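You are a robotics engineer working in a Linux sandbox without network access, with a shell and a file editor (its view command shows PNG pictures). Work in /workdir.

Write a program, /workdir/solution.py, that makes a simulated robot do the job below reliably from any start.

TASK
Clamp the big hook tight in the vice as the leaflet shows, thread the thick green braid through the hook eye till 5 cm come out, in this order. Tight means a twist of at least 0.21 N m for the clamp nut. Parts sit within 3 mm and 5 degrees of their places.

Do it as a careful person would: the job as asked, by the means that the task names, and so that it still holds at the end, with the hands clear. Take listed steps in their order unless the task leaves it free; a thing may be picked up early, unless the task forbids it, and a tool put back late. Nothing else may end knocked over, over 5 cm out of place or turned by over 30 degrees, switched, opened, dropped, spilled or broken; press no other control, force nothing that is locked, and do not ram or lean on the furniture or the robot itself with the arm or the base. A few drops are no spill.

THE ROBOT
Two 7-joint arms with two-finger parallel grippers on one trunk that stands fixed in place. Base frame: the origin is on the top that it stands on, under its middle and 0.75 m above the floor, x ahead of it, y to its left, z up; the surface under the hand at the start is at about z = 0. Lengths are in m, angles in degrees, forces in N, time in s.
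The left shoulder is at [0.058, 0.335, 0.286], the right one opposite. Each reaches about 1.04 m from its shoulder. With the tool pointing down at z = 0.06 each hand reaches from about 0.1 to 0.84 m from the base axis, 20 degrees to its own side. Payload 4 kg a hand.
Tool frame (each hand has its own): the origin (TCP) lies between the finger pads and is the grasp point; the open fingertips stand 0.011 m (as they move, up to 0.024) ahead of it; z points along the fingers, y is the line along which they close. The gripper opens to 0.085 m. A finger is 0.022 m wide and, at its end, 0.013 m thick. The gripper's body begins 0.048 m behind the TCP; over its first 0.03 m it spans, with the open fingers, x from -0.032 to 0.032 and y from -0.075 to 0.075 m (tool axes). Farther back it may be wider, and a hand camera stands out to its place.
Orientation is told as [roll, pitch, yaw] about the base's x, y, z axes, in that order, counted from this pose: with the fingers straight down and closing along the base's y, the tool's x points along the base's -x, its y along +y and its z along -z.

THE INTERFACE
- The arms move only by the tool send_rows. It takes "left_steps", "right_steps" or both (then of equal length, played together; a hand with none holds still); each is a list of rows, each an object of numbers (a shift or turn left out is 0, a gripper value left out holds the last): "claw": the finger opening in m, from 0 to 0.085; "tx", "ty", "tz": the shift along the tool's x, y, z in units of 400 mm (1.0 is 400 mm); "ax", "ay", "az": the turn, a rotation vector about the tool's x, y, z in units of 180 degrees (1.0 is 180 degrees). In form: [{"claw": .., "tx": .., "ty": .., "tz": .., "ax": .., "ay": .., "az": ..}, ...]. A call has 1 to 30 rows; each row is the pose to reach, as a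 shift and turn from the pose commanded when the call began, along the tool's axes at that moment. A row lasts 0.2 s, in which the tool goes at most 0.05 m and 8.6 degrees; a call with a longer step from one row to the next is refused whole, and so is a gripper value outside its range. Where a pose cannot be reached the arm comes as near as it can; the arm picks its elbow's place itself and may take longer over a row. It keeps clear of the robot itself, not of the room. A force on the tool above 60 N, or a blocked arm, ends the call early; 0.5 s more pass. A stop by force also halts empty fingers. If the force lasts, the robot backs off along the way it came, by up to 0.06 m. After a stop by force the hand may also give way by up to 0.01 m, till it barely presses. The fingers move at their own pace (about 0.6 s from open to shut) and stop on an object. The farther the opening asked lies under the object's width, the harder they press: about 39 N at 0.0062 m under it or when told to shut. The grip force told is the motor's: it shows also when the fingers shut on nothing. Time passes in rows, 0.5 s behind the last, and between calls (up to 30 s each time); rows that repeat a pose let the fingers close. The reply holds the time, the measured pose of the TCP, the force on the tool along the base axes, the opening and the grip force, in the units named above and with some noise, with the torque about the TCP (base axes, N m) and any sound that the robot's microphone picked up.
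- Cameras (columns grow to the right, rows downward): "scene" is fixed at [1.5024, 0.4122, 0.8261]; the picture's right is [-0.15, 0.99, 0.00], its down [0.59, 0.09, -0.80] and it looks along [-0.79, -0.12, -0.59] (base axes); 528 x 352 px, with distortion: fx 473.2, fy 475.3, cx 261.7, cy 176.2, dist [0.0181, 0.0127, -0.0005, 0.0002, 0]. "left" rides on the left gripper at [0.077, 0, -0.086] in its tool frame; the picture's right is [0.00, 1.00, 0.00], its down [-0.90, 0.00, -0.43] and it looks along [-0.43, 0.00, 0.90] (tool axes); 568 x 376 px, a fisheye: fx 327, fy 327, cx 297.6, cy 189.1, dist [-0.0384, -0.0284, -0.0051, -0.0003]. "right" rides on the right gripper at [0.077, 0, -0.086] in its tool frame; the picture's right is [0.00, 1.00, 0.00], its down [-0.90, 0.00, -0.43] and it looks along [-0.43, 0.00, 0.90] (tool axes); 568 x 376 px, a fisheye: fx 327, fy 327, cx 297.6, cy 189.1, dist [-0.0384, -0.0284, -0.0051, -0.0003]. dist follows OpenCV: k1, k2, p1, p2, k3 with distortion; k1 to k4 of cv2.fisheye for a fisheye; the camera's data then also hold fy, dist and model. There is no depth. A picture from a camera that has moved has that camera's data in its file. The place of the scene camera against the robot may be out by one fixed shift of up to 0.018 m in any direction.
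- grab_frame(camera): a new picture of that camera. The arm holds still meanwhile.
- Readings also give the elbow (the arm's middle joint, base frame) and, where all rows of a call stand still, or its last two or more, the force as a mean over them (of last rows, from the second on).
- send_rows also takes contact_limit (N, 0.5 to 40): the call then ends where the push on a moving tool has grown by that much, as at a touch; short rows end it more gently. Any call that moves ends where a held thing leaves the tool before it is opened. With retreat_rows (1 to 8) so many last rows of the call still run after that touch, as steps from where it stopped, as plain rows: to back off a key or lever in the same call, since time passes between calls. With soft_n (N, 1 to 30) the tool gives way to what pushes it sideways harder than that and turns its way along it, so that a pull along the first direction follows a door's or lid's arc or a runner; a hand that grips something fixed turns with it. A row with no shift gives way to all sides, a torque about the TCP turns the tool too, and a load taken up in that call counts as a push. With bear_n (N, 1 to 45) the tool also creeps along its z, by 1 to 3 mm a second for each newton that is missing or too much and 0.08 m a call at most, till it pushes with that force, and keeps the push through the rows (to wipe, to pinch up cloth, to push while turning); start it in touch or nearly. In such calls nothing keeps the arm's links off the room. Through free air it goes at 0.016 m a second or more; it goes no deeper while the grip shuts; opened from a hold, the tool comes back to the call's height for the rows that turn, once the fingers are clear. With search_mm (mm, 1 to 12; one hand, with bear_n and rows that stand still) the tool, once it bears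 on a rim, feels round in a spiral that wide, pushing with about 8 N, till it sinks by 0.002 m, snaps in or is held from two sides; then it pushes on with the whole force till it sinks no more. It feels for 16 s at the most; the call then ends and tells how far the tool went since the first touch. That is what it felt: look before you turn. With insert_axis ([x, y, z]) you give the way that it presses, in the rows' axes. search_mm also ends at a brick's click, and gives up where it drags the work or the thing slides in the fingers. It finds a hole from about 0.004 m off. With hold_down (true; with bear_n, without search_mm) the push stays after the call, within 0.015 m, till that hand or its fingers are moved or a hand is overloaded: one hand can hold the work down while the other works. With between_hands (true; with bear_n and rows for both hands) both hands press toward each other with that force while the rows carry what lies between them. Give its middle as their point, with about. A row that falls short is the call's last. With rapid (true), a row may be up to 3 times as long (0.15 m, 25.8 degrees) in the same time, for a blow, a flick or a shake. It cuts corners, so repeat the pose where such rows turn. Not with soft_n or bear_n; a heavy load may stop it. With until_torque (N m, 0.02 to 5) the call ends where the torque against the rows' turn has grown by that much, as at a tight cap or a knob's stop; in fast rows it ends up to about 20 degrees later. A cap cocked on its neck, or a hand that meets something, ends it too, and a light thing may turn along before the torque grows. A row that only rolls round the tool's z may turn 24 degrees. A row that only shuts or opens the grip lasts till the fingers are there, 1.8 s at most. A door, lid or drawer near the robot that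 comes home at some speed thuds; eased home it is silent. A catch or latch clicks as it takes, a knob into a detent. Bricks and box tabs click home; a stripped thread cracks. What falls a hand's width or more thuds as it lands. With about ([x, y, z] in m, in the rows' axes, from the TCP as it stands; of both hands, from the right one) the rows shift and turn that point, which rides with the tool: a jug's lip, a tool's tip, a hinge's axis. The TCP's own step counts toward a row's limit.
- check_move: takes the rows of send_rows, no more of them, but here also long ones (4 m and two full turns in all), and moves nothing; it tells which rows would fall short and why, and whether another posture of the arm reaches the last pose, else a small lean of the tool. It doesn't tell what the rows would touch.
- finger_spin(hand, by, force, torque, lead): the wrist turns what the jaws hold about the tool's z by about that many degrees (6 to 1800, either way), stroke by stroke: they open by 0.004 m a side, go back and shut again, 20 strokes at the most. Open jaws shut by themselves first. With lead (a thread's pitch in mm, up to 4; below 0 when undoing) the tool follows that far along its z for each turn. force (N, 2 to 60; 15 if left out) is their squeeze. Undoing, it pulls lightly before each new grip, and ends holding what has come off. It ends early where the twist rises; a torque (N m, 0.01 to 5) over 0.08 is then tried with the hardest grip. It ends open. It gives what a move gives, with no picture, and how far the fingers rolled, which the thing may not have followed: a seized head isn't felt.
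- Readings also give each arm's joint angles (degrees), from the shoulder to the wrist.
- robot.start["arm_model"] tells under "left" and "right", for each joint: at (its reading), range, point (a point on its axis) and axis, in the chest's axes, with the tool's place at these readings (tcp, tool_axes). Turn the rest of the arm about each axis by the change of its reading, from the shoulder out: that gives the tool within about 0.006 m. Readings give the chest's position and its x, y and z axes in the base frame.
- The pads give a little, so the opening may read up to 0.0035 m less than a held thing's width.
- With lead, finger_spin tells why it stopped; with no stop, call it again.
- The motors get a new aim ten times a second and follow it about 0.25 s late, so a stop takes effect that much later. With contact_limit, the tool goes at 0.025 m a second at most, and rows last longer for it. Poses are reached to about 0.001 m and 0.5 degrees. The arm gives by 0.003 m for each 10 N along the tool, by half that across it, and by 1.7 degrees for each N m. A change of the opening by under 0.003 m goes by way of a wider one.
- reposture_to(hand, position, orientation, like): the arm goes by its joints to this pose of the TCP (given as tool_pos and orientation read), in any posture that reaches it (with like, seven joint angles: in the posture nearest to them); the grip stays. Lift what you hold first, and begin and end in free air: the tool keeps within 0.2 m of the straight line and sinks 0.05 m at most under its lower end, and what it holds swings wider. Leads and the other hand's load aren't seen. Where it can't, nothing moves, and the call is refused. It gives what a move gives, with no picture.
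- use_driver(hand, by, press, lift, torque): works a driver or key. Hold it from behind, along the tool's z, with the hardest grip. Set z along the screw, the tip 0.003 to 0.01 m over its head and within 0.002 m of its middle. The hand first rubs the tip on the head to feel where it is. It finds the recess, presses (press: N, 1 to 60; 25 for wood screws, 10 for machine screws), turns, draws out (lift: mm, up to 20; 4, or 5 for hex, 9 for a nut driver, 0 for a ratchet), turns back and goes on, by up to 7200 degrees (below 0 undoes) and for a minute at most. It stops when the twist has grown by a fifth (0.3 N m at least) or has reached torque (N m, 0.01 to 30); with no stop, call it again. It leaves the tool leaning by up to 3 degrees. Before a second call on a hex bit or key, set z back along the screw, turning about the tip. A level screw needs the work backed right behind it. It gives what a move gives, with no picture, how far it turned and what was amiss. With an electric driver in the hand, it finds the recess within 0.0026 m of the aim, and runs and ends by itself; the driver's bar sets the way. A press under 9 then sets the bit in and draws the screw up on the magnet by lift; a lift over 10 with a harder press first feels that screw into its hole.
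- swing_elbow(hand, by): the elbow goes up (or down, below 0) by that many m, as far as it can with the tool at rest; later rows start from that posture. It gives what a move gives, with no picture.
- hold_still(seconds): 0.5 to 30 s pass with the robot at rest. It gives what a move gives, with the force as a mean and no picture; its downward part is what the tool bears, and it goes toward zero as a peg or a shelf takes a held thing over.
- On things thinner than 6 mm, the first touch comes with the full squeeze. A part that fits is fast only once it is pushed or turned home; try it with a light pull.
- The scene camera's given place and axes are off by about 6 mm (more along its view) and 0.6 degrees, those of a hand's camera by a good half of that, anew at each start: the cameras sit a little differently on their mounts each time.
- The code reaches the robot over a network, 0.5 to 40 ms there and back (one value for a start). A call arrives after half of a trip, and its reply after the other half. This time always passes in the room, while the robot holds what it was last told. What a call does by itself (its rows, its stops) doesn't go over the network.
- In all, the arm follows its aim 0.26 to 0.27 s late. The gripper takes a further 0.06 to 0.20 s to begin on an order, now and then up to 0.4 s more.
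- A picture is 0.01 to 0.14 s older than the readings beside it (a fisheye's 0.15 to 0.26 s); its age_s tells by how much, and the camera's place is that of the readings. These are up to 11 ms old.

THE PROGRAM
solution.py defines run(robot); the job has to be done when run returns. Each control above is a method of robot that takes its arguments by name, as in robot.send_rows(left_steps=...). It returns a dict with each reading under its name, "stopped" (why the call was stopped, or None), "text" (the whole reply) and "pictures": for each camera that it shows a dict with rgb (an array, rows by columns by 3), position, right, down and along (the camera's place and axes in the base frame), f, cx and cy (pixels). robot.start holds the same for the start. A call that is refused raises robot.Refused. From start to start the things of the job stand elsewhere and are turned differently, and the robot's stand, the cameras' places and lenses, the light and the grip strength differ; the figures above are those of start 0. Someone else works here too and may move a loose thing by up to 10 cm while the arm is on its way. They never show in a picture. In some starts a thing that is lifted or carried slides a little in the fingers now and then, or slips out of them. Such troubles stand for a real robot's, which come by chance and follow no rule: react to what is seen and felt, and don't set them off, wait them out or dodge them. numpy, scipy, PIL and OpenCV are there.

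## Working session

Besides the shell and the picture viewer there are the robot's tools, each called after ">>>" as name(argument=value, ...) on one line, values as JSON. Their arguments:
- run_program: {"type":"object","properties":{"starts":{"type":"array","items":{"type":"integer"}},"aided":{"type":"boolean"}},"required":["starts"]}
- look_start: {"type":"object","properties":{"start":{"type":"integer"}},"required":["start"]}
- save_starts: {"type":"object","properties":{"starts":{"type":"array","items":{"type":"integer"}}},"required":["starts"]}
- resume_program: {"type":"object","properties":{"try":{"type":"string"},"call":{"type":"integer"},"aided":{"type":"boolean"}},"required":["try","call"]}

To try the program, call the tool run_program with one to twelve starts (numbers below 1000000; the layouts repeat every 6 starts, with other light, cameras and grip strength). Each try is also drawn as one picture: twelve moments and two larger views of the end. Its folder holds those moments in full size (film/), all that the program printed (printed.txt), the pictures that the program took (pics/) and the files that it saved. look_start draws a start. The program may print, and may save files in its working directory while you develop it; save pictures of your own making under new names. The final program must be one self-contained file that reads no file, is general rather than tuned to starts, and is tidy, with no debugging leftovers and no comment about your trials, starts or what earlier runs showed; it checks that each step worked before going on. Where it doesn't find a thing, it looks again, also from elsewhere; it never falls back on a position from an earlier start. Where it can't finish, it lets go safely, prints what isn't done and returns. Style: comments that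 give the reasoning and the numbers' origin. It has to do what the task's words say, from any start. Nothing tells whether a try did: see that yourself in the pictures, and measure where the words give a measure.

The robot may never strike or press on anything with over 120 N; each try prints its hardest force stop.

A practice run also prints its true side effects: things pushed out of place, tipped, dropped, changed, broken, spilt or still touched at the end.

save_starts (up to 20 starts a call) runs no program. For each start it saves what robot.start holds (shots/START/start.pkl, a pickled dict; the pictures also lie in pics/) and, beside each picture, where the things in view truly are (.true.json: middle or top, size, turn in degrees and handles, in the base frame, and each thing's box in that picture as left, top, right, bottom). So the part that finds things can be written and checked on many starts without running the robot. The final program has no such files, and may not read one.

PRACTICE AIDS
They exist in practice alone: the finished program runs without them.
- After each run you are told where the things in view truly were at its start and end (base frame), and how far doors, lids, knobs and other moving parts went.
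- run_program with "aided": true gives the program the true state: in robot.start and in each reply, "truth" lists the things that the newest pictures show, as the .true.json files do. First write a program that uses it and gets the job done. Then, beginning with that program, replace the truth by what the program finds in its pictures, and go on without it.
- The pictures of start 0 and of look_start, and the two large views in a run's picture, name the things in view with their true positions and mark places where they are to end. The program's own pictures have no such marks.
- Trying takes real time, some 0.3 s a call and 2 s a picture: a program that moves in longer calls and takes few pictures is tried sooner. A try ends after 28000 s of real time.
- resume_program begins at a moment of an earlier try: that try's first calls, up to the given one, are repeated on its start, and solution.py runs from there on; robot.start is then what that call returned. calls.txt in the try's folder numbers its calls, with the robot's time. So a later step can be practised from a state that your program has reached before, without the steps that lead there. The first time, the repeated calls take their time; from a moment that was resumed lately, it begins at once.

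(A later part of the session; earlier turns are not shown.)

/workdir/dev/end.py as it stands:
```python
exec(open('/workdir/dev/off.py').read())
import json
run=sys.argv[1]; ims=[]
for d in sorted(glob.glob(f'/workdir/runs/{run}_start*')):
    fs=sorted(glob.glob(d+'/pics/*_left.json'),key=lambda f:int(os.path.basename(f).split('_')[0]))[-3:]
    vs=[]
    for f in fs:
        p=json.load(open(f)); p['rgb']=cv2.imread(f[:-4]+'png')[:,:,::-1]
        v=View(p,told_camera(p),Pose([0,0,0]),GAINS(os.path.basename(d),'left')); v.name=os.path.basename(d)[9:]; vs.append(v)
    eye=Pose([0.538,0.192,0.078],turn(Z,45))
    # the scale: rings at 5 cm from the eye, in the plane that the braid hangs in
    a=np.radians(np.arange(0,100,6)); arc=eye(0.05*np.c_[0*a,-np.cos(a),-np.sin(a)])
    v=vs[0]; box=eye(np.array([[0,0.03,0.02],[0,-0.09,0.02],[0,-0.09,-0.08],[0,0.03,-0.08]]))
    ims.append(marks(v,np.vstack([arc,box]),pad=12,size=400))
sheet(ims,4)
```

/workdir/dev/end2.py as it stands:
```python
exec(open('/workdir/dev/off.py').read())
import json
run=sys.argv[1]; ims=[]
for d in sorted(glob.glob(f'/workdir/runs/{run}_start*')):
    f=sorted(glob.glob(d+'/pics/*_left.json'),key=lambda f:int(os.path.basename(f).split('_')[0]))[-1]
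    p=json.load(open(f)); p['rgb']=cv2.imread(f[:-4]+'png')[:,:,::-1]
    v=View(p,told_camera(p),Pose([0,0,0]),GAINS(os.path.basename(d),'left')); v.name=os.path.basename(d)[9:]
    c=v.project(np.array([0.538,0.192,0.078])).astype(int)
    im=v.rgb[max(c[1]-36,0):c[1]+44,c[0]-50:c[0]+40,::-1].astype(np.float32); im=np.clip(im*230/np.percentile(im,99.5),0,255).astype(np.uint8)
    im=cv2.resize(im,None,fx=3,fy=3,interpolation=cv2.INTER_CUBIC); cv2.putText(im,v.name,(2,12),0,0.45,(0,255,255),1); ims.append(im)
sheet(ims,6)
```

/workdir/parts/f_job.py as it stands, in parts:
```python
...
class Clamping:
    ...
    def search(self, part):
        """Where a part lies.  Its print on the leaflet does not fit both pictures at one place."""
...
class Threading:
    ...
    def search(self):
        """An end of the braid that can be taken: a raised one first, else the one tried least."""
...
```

>>> run_program(starts=[164,165,166,167,168,169,170,171,172,173,174,175])

```text
start 164: the program ran to its end; ended at 553 s after 278 calls; force stops 0; side effects: none; picture: runs/070_start164/film.png
truly, at the start (base frame, m): big hook middle [0.674, 0.281, 0.023], turned 45.0 degrees; clamp disc middle [0.755, 0.362, 0.015], turned 45.0 degrees; clamp nut middle [0.805, 0.412, 0.019], turned 45.0 degrees; thick green braid middle [0.64, 0.39, 0.012]; hook eye top [0.719, 0.299, 0.023], turned 45.0 degrees; vice leaflet middle [0.241, 0.162, 0.133], turned 46.0 degrees; kitchen scale middle [0.417, 0.445, 0.009], turned 45.0 degrees; kitchen scale tare button middle [0.517, 0.423, 0.019], slid to -0.0 (shut 0.0, open 0.002); tying vice middle [0.495, 0.177, 0.053], turned 45.0 degrees; rubber stamp middle [0.431, 0.629, 0.039], turned 135.0 degrees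; lid middle [0.279, 0.633, 0.059], turned 45.0 degrees; batch card middle [0.601, 0.566, 0.0], turned 49.0 degrees; batch card middle [0.527, 0.647, 0.0], turned 45.0 degrees; rig tub middle [0.279, 0.633, 0.03], turned 45.0 degrees; vice parts board middle [0.688, 0.373, 0.011], turned 45.0 degrees; ink pad middle [0.453, 0.742, 0.008], turned 45.0 degrees
truly, at the end (base frame, m): big hook middle [0.492, 0.174, 0.078], turned 45.0 degrees; clamp disc middle [0.47, 0.152, 0.086], turned 38.0 degrees; clamp nut middle [0.47, 0.152, 0.102], turned -27.0 degrees; thick green braid middle [0.57, 0.278, 0.024]; hook eye top [0.537, 0.192, 0.078], turned 45.0 degrees; kitchen scale tare button middle [0.517, 0.423, 0.019], slid to -0.0 (shut 0.0, open 0.002); vice parts board middle [0.688, 0.373, 0.011], turned 45.0 degrees; batch card middle [0.601, 0.566, 0.0], turned 49.0 degrees; kitchen scale middle [0.417, 0.445, 0.009], turned 45.0 degrees; tying vice middle [0.495, 0.177, 0.053], turned 45.0 degrees; rubber stamp middle [0.431, 0.629, 0.039], turned 135.0 degrees; batch card middle [0.527, 0.647, 0.0], turned 45.0 degrees
truly, parts that move: kitchen scale tare button slides from 0 (shut) to 2 (open) mm: -0 at the start, -0 to -0 on the way, -0 at the end; hook box lid turns from 0 (shut) to 160 (open) degrees: -0 at the start, -0 to -0 on the way, -0 at the end; ink pad lid turns from 0 (shut) to 180 (open) degrees: 180 at the start, 180 to 180 on the way, 180 at the end
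The hook is clamped tight and the braid hangs through its eye.

start 165: the program ran to its end; ended at 557 s after 271 calls; force stops 0; side effects: none; picture: runs/070_start165/film.png
truly, at the start (base frame, m): big hook middle [0.659, 0.254, 0.023], turned 44.0 degrees; clamp disc middle [0.742, 0.334, 0.015], turned 44.0 degrees; clamp nut middle [0.792, 0.383, 0.019], turned 44.0 degrees; thick green braid middle [0.627, 0.364, 0.012]; hook eye top [0.704, 0.272, 0.023], turned 44.0 degrees; rubber stamp middle [0.431, 0.629, 0.039], turned 135.0 degrees; lid middle [0.279, 0.633, 0.059], turned 45.0 degrees; batch card middle [0.527, 0.647, 0.0], turned 45.0 degrees; ink pad middle [0.453, 0.742, 0.008], turned 45.0 degrees; kitchen scale middle [0.417, 0.445, 0.009], turned 45.0 degrees; ink pad lid middle [0.401, 0.794, 0.016], turned to 180.0 degrees (shut 0.0, open 180.0); batch card middle [0.601, 0.566, 0.0], turned 49.0 degrees; kitchen scale tare button middle [0.517, 0.423, 0.019], slid to -0.0 (shut 0.0, open 0.002); vice leaflet middle [0.222, 0.18, 0.133], turned 40.0 degrees; tying vice middle [0.495, 0.177, 0.053], turned 45.0 degrees; hook box lid middle [0.124, 0.51, 0.029], turned to -0.0 degrees (shut 0.0, open 160.0)
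truly, at the end (base frame, m): big hook middle [0.493, 0.174, 0.078], turned 45.0 degrees; clamp disc middle [0.471, 0.152, 0.086], turned 44.0 degrees; clamp nut middle [0.47, 0.152, 0.102], turned -26.0 degrees; thick green braid middle [0.567, 0.273, 0.023]; hook eye top [0.538, 0.192, 0.078], turned 45.0 degrees; kitchen scale tare button middle [0.517, 0.423, 0.019], slid to -0.0 (shut 0.0, open 0.002); vice parts board middle [0.675, 0.346, 0.011], turned 44.0 degrees; batch card middle [0.601, 0.566, 0.0], turned 49.0 degrees; kitchen scale middle [0.417, 0.445, 0.009], turned 45.0 degrees; tying vice middle [0.495, 0.177, 0.053], turned 45.0 degrees; rubber stamp middle [0.431, 0.629, 0.039], turned 135.0 degrees; batch card middle [0.527, 0.647, 0.0], turned 45.0 degrees
truly, parts that move: ink pad lid turns from 0 (shut) to 180 (open) degrees: 180 at the start, 180 to 180 on the way, 180 at the end; kitchen scale tare button slides from 0 (shut) to 2 (open) mm: -0 at the start, -0 to -0 on the way, -0 at the end; hook box lid turns from 0 (shut) to 160 (open) degrees: -0 at the start, -0 to -0 on the way, -0 at the end
The hook is clamped tight and the braid hangs through its eye.

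start 166: the program ran to its end; ended at 552 s after 278 calls; force stops 0; side effects: none; picture: runs/070_start166/film.png
truly, at the start (base frame, m): big hook middle [0.657, 0.269, 0.023], turned 41.0 degrees; clamp disc middle [0.745, 0.344, 0.015], turned 41.0 degrees; clamp nut middle [0.798, 0.39, 0.019], turned 41.0 degrees; thick green braid middle [0.632, 0.38, 0.012]; hook eye top [0.704, 0.284, 0.023], turned 41.0 degrees; vice leaflet middle [0.246, 0.169, 0.133], turned 48.0 degrees; tying vice middle [0.495, 0.177, 0.053], turned 45.0 degrees; kitchen scale middle [0.417, 0.445, 0.009], turned 45.0 degrees; rubber stamp middle [0.431, 0.629, 0.039], turned 135.0 degrees; lid middle [0.279, 0.633, 0.059], turned 45.0 degrees; kitchen scale tare button middle [0.517, 0.424, 0.019], slid to -0.0 (shut 0.0, open 0.002); rig tub middle [0.279, 0.633, 0.03], turned 45.0 degrees; batch card middle [0.527, 0.647, 0.0], turned 45.0 degrees; batch card middle [0.601, 0.566, 0.0], turned 49.0 degrees; ink pad middle [0.453, 0.742, 0.008], turned 45.0 degrees; ink pad lid middle [0.4, 0.795, 0.016], turned to 180.0 degrees (shut 0.0, open 180.0)
truly, at the end (base frame, m): big hook middle [0.492, 0.174, 0.078], turned 44.0 degrees; clamp disc middle [0.47, 0.152, 0.086], turned 39.0 degrees; clamp nut middle [0.47, 0.152, 0.102], turned -17.0 degrees; thick green braid middle [0.567, 0.277, 0.023]; hook eye top [0.538, 0.192, 0.078], turned 44.0 degrees; kitchen scale tare button middle [0.517, 0.424, 0.019], slid to -0.0 (shut 0.0, open 0.002); vice parts board middle [0.678, 0.36, 0.011], turned 41.0 degrees; batch card middle [0.601, 0.566, 0.0], turned 49.0 degrees; kitchen scale middle [0.417, 0.445, 0.009], turned 45.0 degrees; tying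 vice middle [0.495, 0.177, 0.053], turned 45.0 degrees; rubber stamp middle [0.431, 0.629, 0.039], turned 135.0 degrees; batch card middle [0.527, 0.647, 0.0], turned 45.0 degrees
truly, parts that move: kitchen scale tare button slides from 0 (shut) to 2 (open) mm: -0 at the start, -0 to -0 on the way, -0 at the end; ink pad lid turns from 0 (shut) to 180 (open) degrees: 180 at the start, 180 to 180 on the way, 180 at the end; hook box lid turns from 0 (shut) to 160 (open) degrees: -0 at the start, -0 to -0 on the way, -0 at the end
The hook is clamped tight and the braid hangs through its eye.

start 167: the program ran to its end; ended at 582 s after 289 calls; force stops 0; side effects: none; picture: runs/070_start167/film.png
truly, at the start (base frame, m): big hook middle [0.677, 0.264, 0.023], turned 43.0 degrees; clamp disc middle [0.761, 0.344, 0.015], turned 43.0 degrees; clamp nut middle [0.812, 0.392, 0.019], turned 43.0 degrees; thick green braid middle [0.646, 0.374, 0.012]; hook eye top [0.723, 0.281, 0.023], turned 43.0 degrees; vice leaflet middle [0.23, 0.176, 0.133], turned 48.0 degrees; tying vice middle [0.495, 0.177, 0.053], turned 45.0 degrees; lid middle [0.279, 0.633, 0.059], turned 45.0 degrees; kitchen scale middle [0.417, 0.445, 0.009], turned 45.0 degrees; rubber stamp middle [0.431, 0.629, 0.039], turned 135.0 degrees; rig tub middle [0.279, 0.633, 0.03], turned 45.0 degrees; kitchen scale tare button middle [0.517, 0.423, 0.019], slid to -0.0 (shut 0.0, open 0.002); batch card middle [0.527, 0.647, 0.0], turned 45.0 degrees; hook box lid middle [0.124, 0.51, 0.029], turned to -0.0 degrees (shut 0.0, open 160.0); batch card middle [0.601, 0.566, 0.0], turned 49.0 degrees; ink pad middle [0.453, 0.742, 0.008], turned 45.0 degrees
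truly, at the end (base frame, m): big hook middle [0.493, 0.175, 0.078], turned 46.0 degrees; clamp disc middle [0.47, 0.153, 0.086], turned 43.0 degrees; clamp nut middle [0.47, 0.152, 0.102], turned -16.0 degrees; thick green braid middle [0.575, 0.278, 0.024]; hook eye top [0.538, 0.193, 0.078], turned 46.0 degrees; kitchen scale tare button middle [0.517, 0.423, 0.019], slid to -0.0 (shut 0.0, open 0.002); vice parts board middle [0.694, 0.356, 0.011], turned 43.0 degrees; batch card middle [0.601, 0.566, 0.0], turned 49.0 degrees; kitchen scale middle [0.417, 0.445, 0.009], turned 45.0 degrees; tying vice middle [0.495, 0.177, 0.053], turned 45.0 degrees; rubber stamp middle [0.431, 0.629, 0.039], turned 135.0 degrees; batch card middle [0.527, 0.647, 0.0], turned 45.0 degrees
truly, parts that move: kitchen scale tare button slides from 0 (shut) to 2 (open) mm: -0 at the start, -0 to -0 on the way, -0 at the end; hook box lid turns from 0 (shut) to 160 (open) degrees: -0 at the start, -0 to -0 on the way, -0 at the end; ink pad lid turns from 0 (shut) to 180 (open) degrees: 180 at the start, 180 to 180 on the way, 180 at the end
The hook is clamped tight and the braid hangs through its eye.

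start 168: the program ran to its end; ended at 616 s after 328 calls; force stops 0; side effects: none; picture: runs/070_start168/film.png
truly, at the start (base frame, m): big hook middle [0.658, 0.28, 0.023], turned 40.0 degrees; clamp disc middle [0.746, 0.354, 0.015], turned 40.0 degrees; clamp nut middle [0.8, 0.399, 0.019], turned 40.0 degrees; thick green braid middle [0.634, 0.391, 0.012]; hook eye top [0.705, 0.294, 0.023], turned 40.0 degrees; vice leaflet middle [0.24, 0.184, 0.133], turned 45.0 degrees; tying vice middle [0.495, 0.177, 0.053], turned 45.0 degrees; lid middle [0.279, 0.633, 0.059], turned 45.0 degrees; rubber stamp middle [0.431, 0.629, 0.039], turned 135.0 degrees; kitchen scale middle [0.417, 0.445, 0.009], turned 45.0 degrees; kitchen scale tare button middle [0.517, 0.424, 0.019], slid to -0.0 (shut 0.0, open 0.002); batch card middle [0.527, 0.647, 0.0], turned 45.0 degrees; ink pad middle [0.453, 0.742, 0.008], turned 45.0 degrees; batch card middle [0.601, 0.566, 0.0], turned 49.0 degrees; ink pad lid middle [0.4, 0.795, 0.016], turned to 180.0 degrees (shut 0.0, open 180.0); hook box lid middle [0.124, 0.51, 0.029], turned to -0.0 degrees (shut 0.0, open 160.0)
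truly, at the end (base frame, m): big hook middle [0.493, 0.175, 0.078], turned 45.0 degrees; clamp disc middle [0.47, 0.152, 0.086], turned 78.0 degrees; clamp nut middle [0.47, 0.152, 0.102], turned -19.0 degrees; thick green braid middle [0.571, 0.281, 0.023]; hook eye top [0.538, 0.193, 0.078], turned 45.0 degrees; vice parts board middle [0.68, 0.37, 0.011], turned 40.0 degrees; batch card middle [0.601, 0.566, 0.0], turned 49.0 degrees; kitchen scale middle [0.417, 0.445, 0.009], turned 45.0 degrees; tying vice middle [0.495, 0.177, 0.053], turned 45.0 degrees; rubber stamp middle [0.431, 0.629, 0.039], turned 135.0 degrees; batch card middle [0.527, 0.647, 0.0], turned 45.0 degrees
truly, parts that move: kitchen scale tare button slides from 0 (shut) to 2 (open) mm: -0 at the start, -0 to -0 on the way, -0 at the end; ink pad lid turns from 0 (shut) to 180 (open) degrees: 180 at the start, 180 to 180 on the way, 180 at the end; hook box lid turns from 0 (shut) to 160 (open) degrees: -0 at the start, -0 to -0 on the way, -0 at the end
The clamp disc slipped out of the fingers.
The hook is clamped tight and the braid hangs through its eye.

start 169: the program ran to its end; ended at 558 s after 282 calls; force stops 0; side effects: none; picture: runs/070_start169/film.png
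truly, at the start (base frame, m): big hook middle [0.67, 0.288, 0.023], turned 44.0 degrees; clamp disc middle [0.752, 0.368, 0.015], turned 44.0 degrees; clamp nut middle [0.803, 0.417, 0.019], turned 44.0 degrees; thick green braid middle [0.637, 0.397, 0.012]; hook eye top [0.715, 0.305, 0.023], turned 44.0 degrees; rubber stamp middle [0.431, 0.629, 0.039], turned 135.0 degrees; lid middle [0.279, 0.633, 0.059], turned 45.0 degrees; batch card middle [0.527, 0.647, 0.0], turned 45.0 degrees; ink pad middle [0.453, 0.742, 0.008], turned 45.0 degrees; kitchen scale middle [0.417, 0.445, 0.009], turned 45.0 degrees; batch card middle [0.601, 0.566, 0.0], turned 49.0 degrees; ink pad lid middle [0.401, 0.794, 0.016], turned to 180.0 degrees (shut 0.0, open 180.0); kitchen scale tare button middle [0.517, 0.423, 0.019], slid to -0.0 (shut 0.0, open 0.002); vice leaflet middle [0.227, 0.182, 0.133], turned 38.0 degrees; tying vice middle [0.495, 0.177, 0.053], turned 45.0 degrees; hook box lid middle [0.124, 0.51, 0.029], turned to -0.0 degrees (shut 0.0, open 160.0)
truly, at the end (base frame, m): big hook middle [0.492, 0.173, 0.078], turned 46.0 degrees; clamp disc middle [0.471, 0.151, 0.086], turned 41.0 degrees; clamp nut middle [0.47, 0.152, 0.102], turned -8.0 degrees; thick green braid middle [0.567, 0.281, 0.023]; hook eye top [0.537, 0.192, 0.078], turned 46.0 degrees; vice parts board middle [0.685, 0.38, 0.011], turned 44.0 degrees; batch card middle [0.601, 0.566, 0.0], turned 49.0 degrees; kitchen scale middle [0.417, 0.445, 0.009], turned 45.0 degrees; tying vice middle [0.495, 0.177, 0.053], turned 45.0 degrees; rubber stamp middle [0.431, 0.629, 0.039], turned 135.0 degrees; batch card middle [0.527, 0.647, 0.0], turned 45.0 degrees
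truly, parts that move: ink pad lid turns from 0 (shut) to 180 (open) degrees: 180 at the start, 180 to 180 on the way, 180 at the end; kitchen scale tare button slides from 0 (shut) to 2 (open) mm: -0 at the start, -0 to -0 on the way, -0 at the end; hook box lid turns from 0 (shut) to 160 (open) degrees: -0 at the start, -0 to -0 on the way, -0 at the end
The hook is clamped tight and the braid hangs through its eye.

start 170: the program ran to its end; ended at 570 s after 294 calls; force stops 0; side effects: none; picture: runs/070_start170/film.png
truly, at the start (base frame, m): big hook middle [0.674, 0.281, 0.023], turned 45.0 degrees; clamp disc middle [0.755, 0.362, 0.015], turned 45.0 degrees; clamp nut middle [0.805, 0.412, 0.019], turned 45.0 degrees; thick green braid middle [0.64, 0.39, 0.012]; hook eye top [0.719, 0.299, 0.023], turned 45.0 degrees; vice leaflet middle [0.241, 0.162, 0.133], turned 46.0 degrees; tying vice middle [0.495, 0.177, 0.053], turned 45.0 degrees; kitchen scale middle [0.417, 0.445, 0.009], turned 45.0 degrees; kitchen scale tare button middle [0.517, 0.423, 0.019], slid to -0.0 (shut 0.0, open 0.002); rubber stamp middle [0.431, 0.629, 0.039], turned 135.0 degrees; lid middle [0.279, 0.633, 0.059], turned 45.0 degrees; batch card middle [0.601, 0.566, 0.0], turned 49.0 degrees; rig tub middle [0.279, 0.633, 0.03], turned 45.0 degrees; batch card middle [0.527, 0.647, 0.0], turned 45.0 degrees; vice parts board middle [0.688, 0.373, 0.011], turned 45.0 degrees; ink pad middle [0.453, 0.742, 0.008], turned 45.0 degrees
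truly, at the end (base frame, m): big hook middle [0.493, 0.175, 0.078], turned 45.0 degrees; clamp disc middle [0.471, 0.152, 0.086], turned 42.0 degrees; clamp nut middle [0.47, 0.152, 0.102], turned -18.0 degrees; thick green braid middle [0.57, 0.278, 0.024]; hook eye top [0.538, 0.193, 0.078], turned 45.0 degrees; kitchen scale tare button middle [0.517, 0.423, 0.019], slid to -0.0 (shut 0.0, open 0.002); vice parts board middle [0.688, 0.373, 0.011], turned 45.0 degrees; batch card middle [0.601, 0.566, 0.0], turned 49.0 degrees; kitchen scale middle [0.417, 0.445, 0.009], turned 45.0 degrees; tying vice middle [0.495, 0.177, 0.053], turned 45.0 degrees; rubber stamp middle [0.431, 0.629, 0.039], turned 135.0 degrees; batch card middle [0.527, 0.647, 0.0], turned 45.0 degrees
truly, parts that move: kitchen scale tare button slides from 0 (shut) to 2 (open) mm: -0 at the start, -0 to -0 on the way, -0 at the end; ink pad lid turns from 0 (shut) to 180 (open) degrees: 180 at the start, 180 to 180 on the way, 180 at the end
The hook is clamped tight and the braid hangs through its eye.

start 171: the program ran to its end; ended at 564 s after 283 calls; force stops 0; side effects: none; picture: runs/070_start171/film.png
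truly, at the start (base frame, m): big hook middle [0.659, 0.254, 0.023], turned 44.0 degrees; clamp disc middle [0.742, 0.334, 0.015], turned 44.0 degrees; clamp nut middle [0.792, 0.383, 0.019], turned 44.0 degrees; thick green braid middle [0.627, 0.364, 0.012]; hook eye top [0.704, 0.272, 0.023], turned 44.0 degrees; vice leaflet middle [0.222, 0.18, 0.133], turned 40.0 degrees; lid middle [0.279, 0.633, 0.059], turned 45.0 degrees; rubber stamp middle [0.431, 0.629, 0.039], turned 135.0 degrees; kitchen scale middle [0.417, 0.445, 0.009], turned 45.0 degrees; kitchen scale tare button middle [0.517, 0.423, 0.019], slid to -0.0 (shut 0.0, open 0.002); tying vice middle [0.495, 0.177, 0.053], turned 45.0 degrees; batch card middle [0.527, 0.647, 0.0], turned 45.0 degrees; batch card middle [0.601, 0.566, 0.0], turned 49.0 degrees; ink pad middle [0.453, 0.742, 0.008], turned 45.0 degrees; ink pad lid middle [0.401, 0.794, 0.016], turned to 180.0 degrees (shut 0.0, open 180.0); hook box lid middle [0.124, 0.51, 0.029], turned to -0.0 degrees (shut 0.0, open 160.0)
truly, at the end (base frame, m): big hook middle [0.493, 0.174, 0.078], turned 45.0 degrees; clamp disc middle [0.471, 0.152, 0.086], turned 44.0 degrees; clamp nut middle [0.47, 0.152, 0.102], turned -21.0 degrees; thick green braid middle [0.567, 0.271, 0.023]; hook eye top [0.538, 0.192, 0.078], turned 45.0 degrees; kitchen scale tare button middle [0.517, 0.423, 0.019], slid to -0.0 (shut 0.0, open 0.002); vice parts board middle [0.675, 0.346, 0.011], turned 44.0 degrees; batch card middle [0.601, 0.566, 0.0], turned 49.0 degrees; kitchen scale middle [0.417, 0.445, 0.009], turned 45.0 degrees; tying vice middle [0.495, 0.177, 0.053], turned 45.0 degrees; rubber stamp middle [0.431, 0.629, 0.039], turned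 135.0 degrees; batch card middle [0.527, 0.647, 0.0], turned 45.0 degrees
truly, parts that move: kitchen scale tare button slides from 0 (shut) to 2 (open) mm: -0 at the start, -0 to -0 on the way, -0 at the end; ink pad lid turns from 0 (shut) to 180 (open) degrees: 180 at the start, 180 to 180 on the way, 180 at the end; hook box lid turns from 0 (shut) to 160 (open) degrees: -0 at the start, -0 to -0 on the way, -0 at the end
The hook is clamped tight and the braid hangs through its eye.

start 172: the program ran to its end; ended at 559 s after 280 calls; force stops 0; side effects: none; picture: runs/070_start172/film.png
truly, at the start (base frame, m): big hook middle [0.657, 0.269, 0.023], turned 41.0 degrees; clamp disc middle [0.745, 0.344, 0.015], turned 41.0 degrees; clamp nut middle [0.798, 0.39, 0.019], turned 41.0 degrees; thick green braid middle [0.632, 0.38, 0.012]; hook eye top [0.704, 0.284, 0.023], turned 41.0 degrees; vice leaflet middle [0.246, 0.169, 0.133], turned 48.0 degrees; kitchen scale tare button middle [0.517, 0.424, 0.019], slid to -0.0 (shut 0.0, open 0.002); rubber stamp middle [0.431, 0.629, 0.039], turned 135.0 degrees; kitchen scale middle [0.417, 0.445, 0.009], turned 45.0 degrees; batch card middle [0.601, 0.566, 0.0], turned 49.0 degrees; batch card middle [0.527, 0.647, 0.0], turned 45.0 degrees; tying vice middle [0.495, 0.177, 0.053], turned 45.0 degrees; lid middle [0.279, 0.633, 0.059], turned 45.0 degrees; ink pad middle [0.453, 0.742, 0.008], turned 45.0 degrees; rig tub middle [0.279, 0.633, 0.03], turned 45.0 degrees; vice parts board middle [0.678, 0.36, 0.011], turned 41.0 degrees
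truly, at the end (base frame, m): big hook middle [0.493, 0.175, 0.078], turned 46.0 degrees; clamp disc middle [0.471, 0.152, 0.086], turned 35.0 degrees; clamp nut middle [0.47, 0.152, 0.102], turned -18.0 degrees; thick green braid middle [0.567, 0.278, 0.024]; hook eye top [0.538, 0.194, 0.078], turned 46.0 degrees; kitchen scale tare button middle [0.517, 0.424, 0.019], slid to -0.0 (shut 0.0, open 0.002); vice parts board middle [0.678, 0.36, 0.011], turned 41.0 degrees; batch card middle [0.601, 0.566, 0.0], turned 49.0 degrees; kitchen scale middle [0.417, 0.445, 0.009], turned 45.0 degrees; tying vice middle [0.495, 0.177, 0.053], turned 45.0 degrees; batch card middle [0.527, 0.647, 0.0], turned 45.0 degrees; rubber stamp middle [0.431, 0.629, 0.039], turned 135.0 degrees
truly, parts that move: kitchen scale tare button slides from 0 (shut) to 2 (open) mm: -0 at the start, -0 to -0 on the way, -0 at the end; ink pad lid turns from 0 (shut) to 180 (open) degrees: 180 at the start, 180 to 180 on the way, 180 at the end
The hook is clamped tight and the braid hangs through its eye.

start 173: the program ran to its end; ended at 547 s after 273 calls; force stops 0; side effects: none; picture: runs/070_start173/film.png
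truly, at the start (base frame, m): big hook middle [0.677, 0.264, 0.023], turned 43.0 degrees; clamp disc middle [0.761, 0.344, 0.015], turned 43.0 degrees; clamp nut middle [0.812, 0.392, 0.019], turned 43.0 degrees; thick green braid middle [0.646, 0.374, 0.012]; hook eye top [0.723, 0.281, 0.023], turned 43.0 degrees; rubber stamp middle [0.431, 0.629, 0.039], turned 135.0 degrees; lid middle [0.279, 0.633, 0.059], turned 45.0 degrees; batch card middle [0.527, 0.647, 0.0], turned 45.0 degrees; ink pad middle [0.453, 0.742, 0.008], turned 45.0 degrees; batch card middle [0.601, 0.566, 0.0], turned 49.0 degrees; kitchen scale middle [0.417, 0.445, 0.009], turned 45.0 degrees; kitchen scale tare button middle [0.517, 0.423, 0.019], slid to -0.0 (shut 0.0, open 0.002); vice leaflet middle [0.23, 0.176, 0.133], turned 48.0 degrees; rig tub middle [0.279, 0.633, 0.03], turned 45.0 degrees; ink pad lid middle [0.401, 0.794, 0.016], turned to 180.0 degrees (shut 0.0, open 180.0); tying vice middle [0.495, 0.177, 0.053], turned 45.0 degrees
truly, at the end (base frame, m): big hook middle [0.492, 0.174, 0.078], turned 45.0 degrees; clamp disc middle [0.471, 0.152, 0.086], turned 43.0 degrees; clamp nut middle [0.47, 0.152, 0.102], turned -11.0 degrees; thick green braid middle [0.574, 0.274, 0.023]; hook eye top [0.537, 0.192, 0.078], turned 45.0 degrees; kitchen scale tare button middle [0.517, 0.423, 0.019], slid to -0.0 (shut 0.0, open 0.002); vice parts board middle [0.694, 0.356, 0.011], turned 43.0 degrees; batch card middle [0.601, 0.566, 0.0], turned 49.0 degrees; kitchen scale middle [0.417, 0.445, 0.009], turned 45.0 degrees; tying vice middle [0.495, 0.177, 0.053], turned 45.0 degrees; rubber stamp middle [0.431, 0.629, 0.039], turned 135.0 degrees; batch card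 middle [0.527, 0.647, 0.0], turned 45.0 degrees
truly, parts that move: kitchen scale tare button slides from 0 (shut) to 2 (open) mm: -0 at the start, -0 to -0 on the way, -0 at the end; ink pad lid turns from 0 (shut) to 180 (open) degrees: 180 at the start, 180 to 180 on the way, 180 at the end; hook box lid turns from 0 (shut) to 160 (open) degrees: -0 at the start, -0 to -0 on the way, -0 at the end
The hook is clamped tight and the braid hangs through its eye.

start 174: the program ran to its end; ended at 626 s after 337 calls; force stops 0; side effects: none; picture: runs/070_start174/film.png
truly, at the start (base frame, m): big hook middle [0.658, 0.28, 0.023], turned 40.0 degrees; clamp disc middle [0.746, 0.354, 0.015], turned 40.0 degrees; clamp nut middle [0.8, 0.399, 0.019], turned 40.0 degrees; thick green braid middle [0.634, 0.391, 0.012]; hook eye top [0.705, 0.294, 0.023], turned 40.0 degrees; rubber stamp middle [0.431, 0.629, 0.039], turned 135.0 degrees; batch card middle [0.527, 0.647, 0.0], turned 45.0 degrees; batch card middle [0.601, 0.566, 0.0], turned 49.0 degrees; kitchen scale tare button middle [0.517, 0.424, 0.019], slid to -0.0 (shut 0.0, open 0.002); kitchen scale middle [0.417, 0.445, 0.009], turned 45.0 degrees; lid middle [0.279, 0.633, 0.059], turned 45.0 degrees; ink pad middle [0.453, 0.742, 0.008], turned 45.0 degrees; vice leaflet middle [0.24, 0.184, 0.133], turned 45.0 degrees; rig tub middle [0.279, 0.633, 0.03], turned 45.0 degrees; tying vice middle [0.495, 0.177, 0.053], turned 45.0 degrees; ink pad lid middle [0.4, 0.795, 0.016], turned to 180.0 degrees (shut 0.0, open 180.0)
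truly, at the end (base frame, m): big hook middle [0.492, 0.174, 0.078], turned 45.0 degrees; clamp disc middle [0.471, 0.152, 0.086], turned 38.0 degrees; clamp nut middle [0.47, 0.152, 0.102], turned -20.0 degrees; thick green braid middle [0.569, 0.279, 0.023]; hook eye top [0.538, 0.192, 0.078], turned 45.0 degrees; kitchen scale tare button middle [0.517, 0.424, 0.019], slid to -0.0 (shut 0.0, open 0.002); vice parts board middle [0.68, 0.37, 0.011], turned 40.0 degrees; batch card middle [0.601, 0.566, 0.0], turned 49.0 degrees; kitchen scale middle [0.417, 0.445, 0.009], turned 45.0 degrees; tying vice middle [0.495, 0.177, 0.053], turned 45.0 degrees; rubber stamp middle [0.431, 0.629, 0.039], turned 135.0 degrees; batch card middle [0.527, 0.647, 0.0], turned 45.0 degrees
truly, parts that move: kitchen scale tare button slides from 0 (shut) to 2 (open) mm: -0 at the start, -0 to -0 on the way, -0 at the end; ink pad lid turns from 0 (shut) to 180 (open) degrees: 180 at the start, 180 to 180 on the way, 180 at the end; hook box lid turns from 0 (shut) to 160 (open) degrees: -0 at the start, -0 to -0 on the way, -0 at the end
The hook is clamped tight and the braid hangs through its eye.

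start 175: the program ran to its end; ended at 651 s after 349 calls; force stops 0; side effects: none; picture: runs/070_start175/film.png
truly, at the start (base frame, m): big hook middle [0.67, 0.288, 0.023], turned 44.0 degrees; clamp disc middle [0.752, 0.368, 0.015], turned 44.0 degrees; clamp nut middle [0.803, 0.417, 0.019], turned 44.0 degrees; thick green braid middle [0.637, 0.397, 0.012]; hook eye top [0.715, 0.305, 0.023], turned 44.0 degrees; rubber stamp middle [0.431, 0.629, 0.039], turned 135.0 degrees; lid middle [0.279, 0.633, 0.059], turned 45.0 degrees; batch card middle [0.527, 0.647, 0.0], turned 45.0 degrees; ink pad middle [0.453, 0.742, 0.008], turned 45.0 degrees; vice leaflet middle [0.227, 0.182, 0.133], turned 38.0 degrees; rig tub middle [0.279, 0.633, 0.03], turned 45.0 degrees; batch card middle [0.601, 0.566, 0.0], turned 49.0 degrees; tying vice middle [0.495, 0.177, 0.053], turned 45.0 degrees; ink pad lid middle [0.401, 0.794, 0.016], turned to 180.0 degrees (shut 0.0, open 180.0); kitchen scale middle [0.417, 0.445, 0.009], turned 45.0 degrees; kitchen scale tare button middle [0.517, 0.423, 0.019], slid to -0.0 (shut 0.0, open 0.002)
truly, at the end (base frame, m): big hook middle [0.492, 0.174, 0.078], turned 45.0 degrees; clamp disc middle [0.47, 0.151, 0.086], turned 38.0 degrees; clamp nut middle [0.47, 0.152, 0.102], turned -19.0 degrees; thick green braid middle [0.568, 0.279, 0.024]; hook eye top [0.537, 0.192, 0.078], turned 45.0 degrees; kitchen scale tare button middle [0.517, 0.423, 0.019], slid to -0.0 (shut 0.0, open 0.002); vice parts board middle [0.685, 0.38, 0.011], turned 44.0 degrees; batch card middle [0.601, 0.566, 0.0], turned 49.0 degrees; kitchen scale middle [0.417, 0.445, 0.009], turned 45.0 degrees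; tying vice middle [0.495, 0.176, 0.053], turned 45.0 degrees; rubber stamp middle [0.431, 0.629, 0.039], turned 135.0 degrees; batch card middle [0.527, 0.647, 0.0], turned 45.0 degrees
truly, parts that move: ink pad lid turns from 0 (shut) to 180 (open) degrees: 180 at the start, 180 to 180 on the way, 180 at the end; kitchen scale tare button slides from 0 (shut) to 2 (open) mm: -0 at the start, -0 to -0 on the way, -0 at the end; hook box lid turns from 0 (shut) to 160 (open) degrees: -0 at the start, -0 to -0 on the way, -0 at the end
The hook is clamped tight and the braid hangs through its eye.
```

```bash
cd /workdir && python dev/end.py 070 && cp v/a.png v/e1.png && python dev/end2.py 070 && cp v/a.png v/e2.png
```

```text
(no output)
```

View /workdir/v/e1.png

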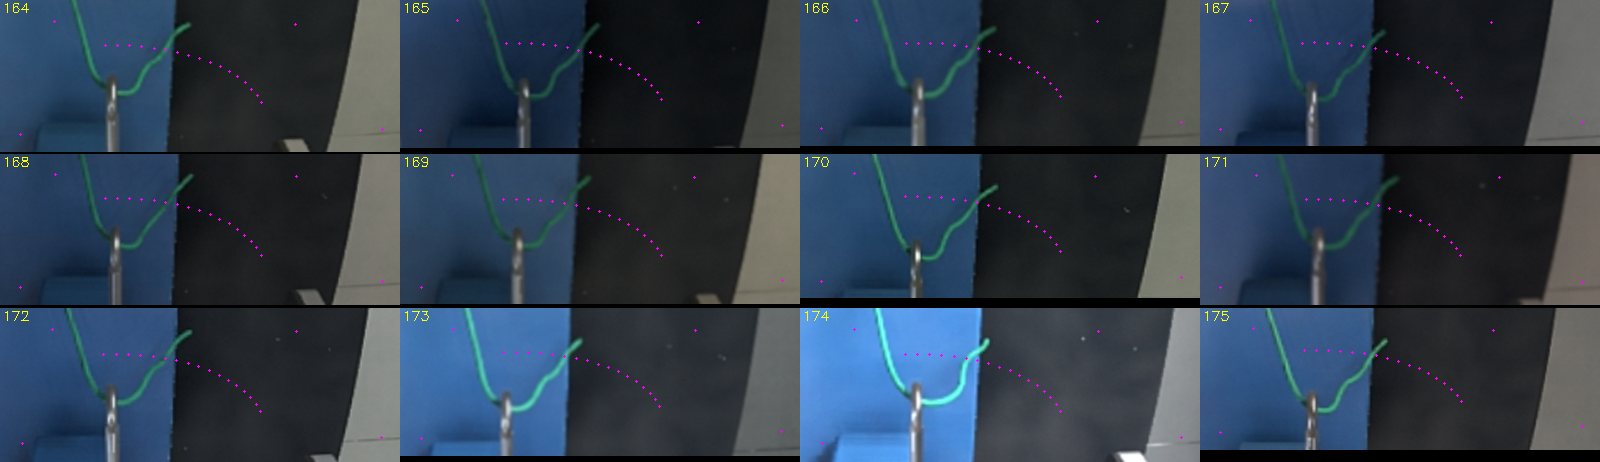

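View /workdir/v/e2.png

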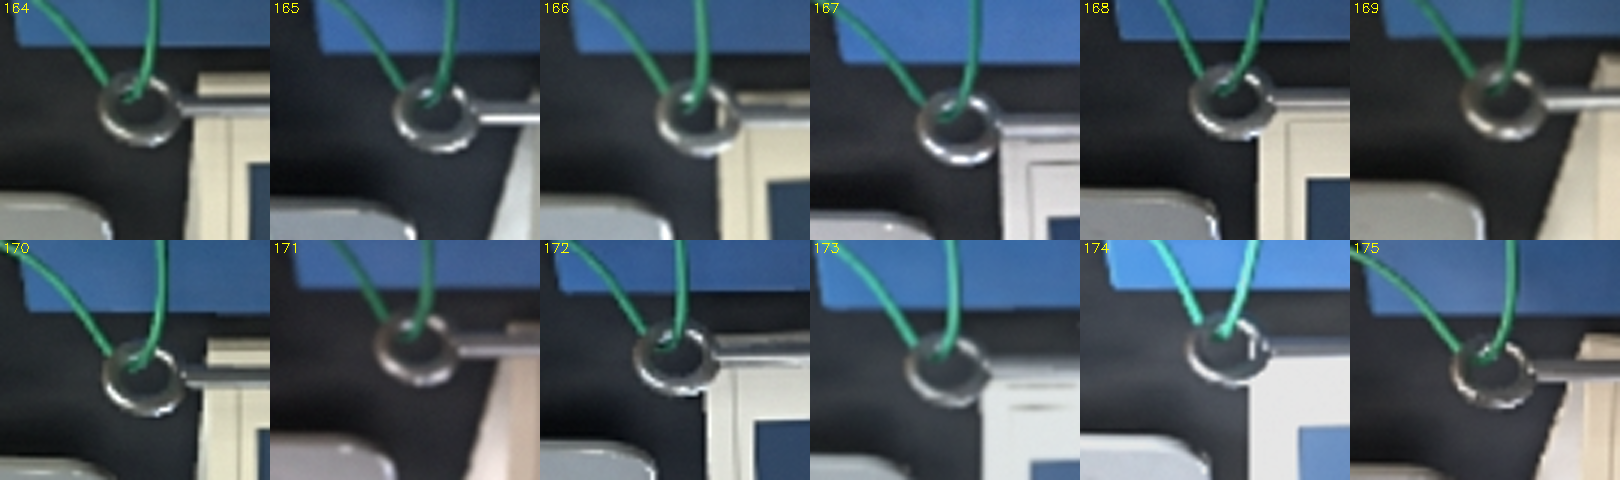

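```bash
cd /workdir && for s in 173 174 175 168; do echo == $s; head -3 runs/070_start$s/calls.txt | cut -c1-200; wc -l runs/070_start$s/calls.txt; done; python - <<'E'
import re,itertools
for s in (173,174,175):
    L=open(f'/workdir/runs/070_start{s}/calls.txt').read().splitlines()
    seq=[]
    for l in L:
        m=re.search(r'(send_rows|grab_frame|hold_still|finger_spin|reposture_to)',l)
        if m: seq.append({'send_rows':'r','grab_frame':'G','hold_still':'h','finger_spin':'S','reposture_to':'P'}[m.group(1)])
    print(s,''.join(seq))
E
```

```text
== 173
1 1.1 s send_rows
2 3.7 s reposture_to
3 5.1 s send_rows
273 runs/070_start173/calls.txt
== 174
1 1.8 s send_rows
2 4.1 s reposture_to
3 5.9 s send_rows
337 runs/070_start174/calls.txt
== 175
1 1.7 s send_rows
2 4.0 s reposture_to
3 5.6 s send_rows
349 runs/070_start175/calls.txt
== 168
1 2.4 s send_rows
2 5.0 s reposture_to
3 6.0 s send_rows
328 runs/070_start168/calls.txt
173 rPrPrhGrhGrrhGrhGrhGrhGrhGrhGrhGrrrhGrhGrhGrhGrhGrhGrhGrrrhGrhGrhGrhGrrrrrrrhGrrrrrrrrrrhGrhGrhGrhGrhGrrhGrhGrrrrrhGrrrrrrrhGrhGrhGrhGrhGrrhGrhGrrrrrrrhGrrrrrrrrhGrhGrhGrrrrrrrSSSrrrrrrrrhGrhGrhGrhGrhGrhGrhGrhGrrhGrhGrrrrrrrrhrrhGhGrrrrrrhGrrrrrrrrrhrrrrrrrhGrrrrrhGrhGrhGr
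174 rPrPrhGrhGrrhGrhGrhGrhGrhGrhGrhGrrrhGrhGrhGrhGrhGrhGrhGrrrhGrhGrhGrhGrrrrrrrrhGrrrrrrrrhGrhGrhGrhGrhGrrhGrhGrrrrrrrrrhGrrrrrrrhGrhGrhGrhGrhGrrhGrhGrrrrrrrhGrrrrrrrhGrhGrhGrrrrrrrSSSrrrrrrrrrrhGrhGrhGrhGrhGrhGrhGrhGrrhGrhGrhGrhGrhGrhGrhGrhGrhGrhGrrrrrrhrrhrrhrrhrrhrrhrrhrrhrrhrrhrrhrrhrrhrrhGhGrrrrrrhGrrrrrrrrhrrhrrrrrrrhGrrrrrhGrhGrhGr
175 rPrPrhGrhGrrhGrhGrhGrhGrhGrhGrhGrrrhGrhGrhGrhGrhGrhGrhGrrrhGrhGrhGrhGrrrrrrhGrrrrrrrrrhGrhGrhGrhGrhGrrhGrhGrrrrrrhGrrrrrrrrrhGrhGrhGrhGrhGrrhGrhGrrrrrrrrrhGrrrrrrrhGrhGrhGrrrrrrrrrSSSrrrrrrrrhGrhGrhGrhGrhGrhGrhGrhGrrhGrhGrhGrhGrhGrhGrhGrhGrhGrhGrhGrhGrrrrrrhrrhGhGrrrrrrhGrrrrrrrrhrrhrrhrrhrrhrrhrrhrrhrrhrrhrrhrrhrrhrrhrrhrrhrrrrrrrhGrrrrrhGrhGrhGr
```

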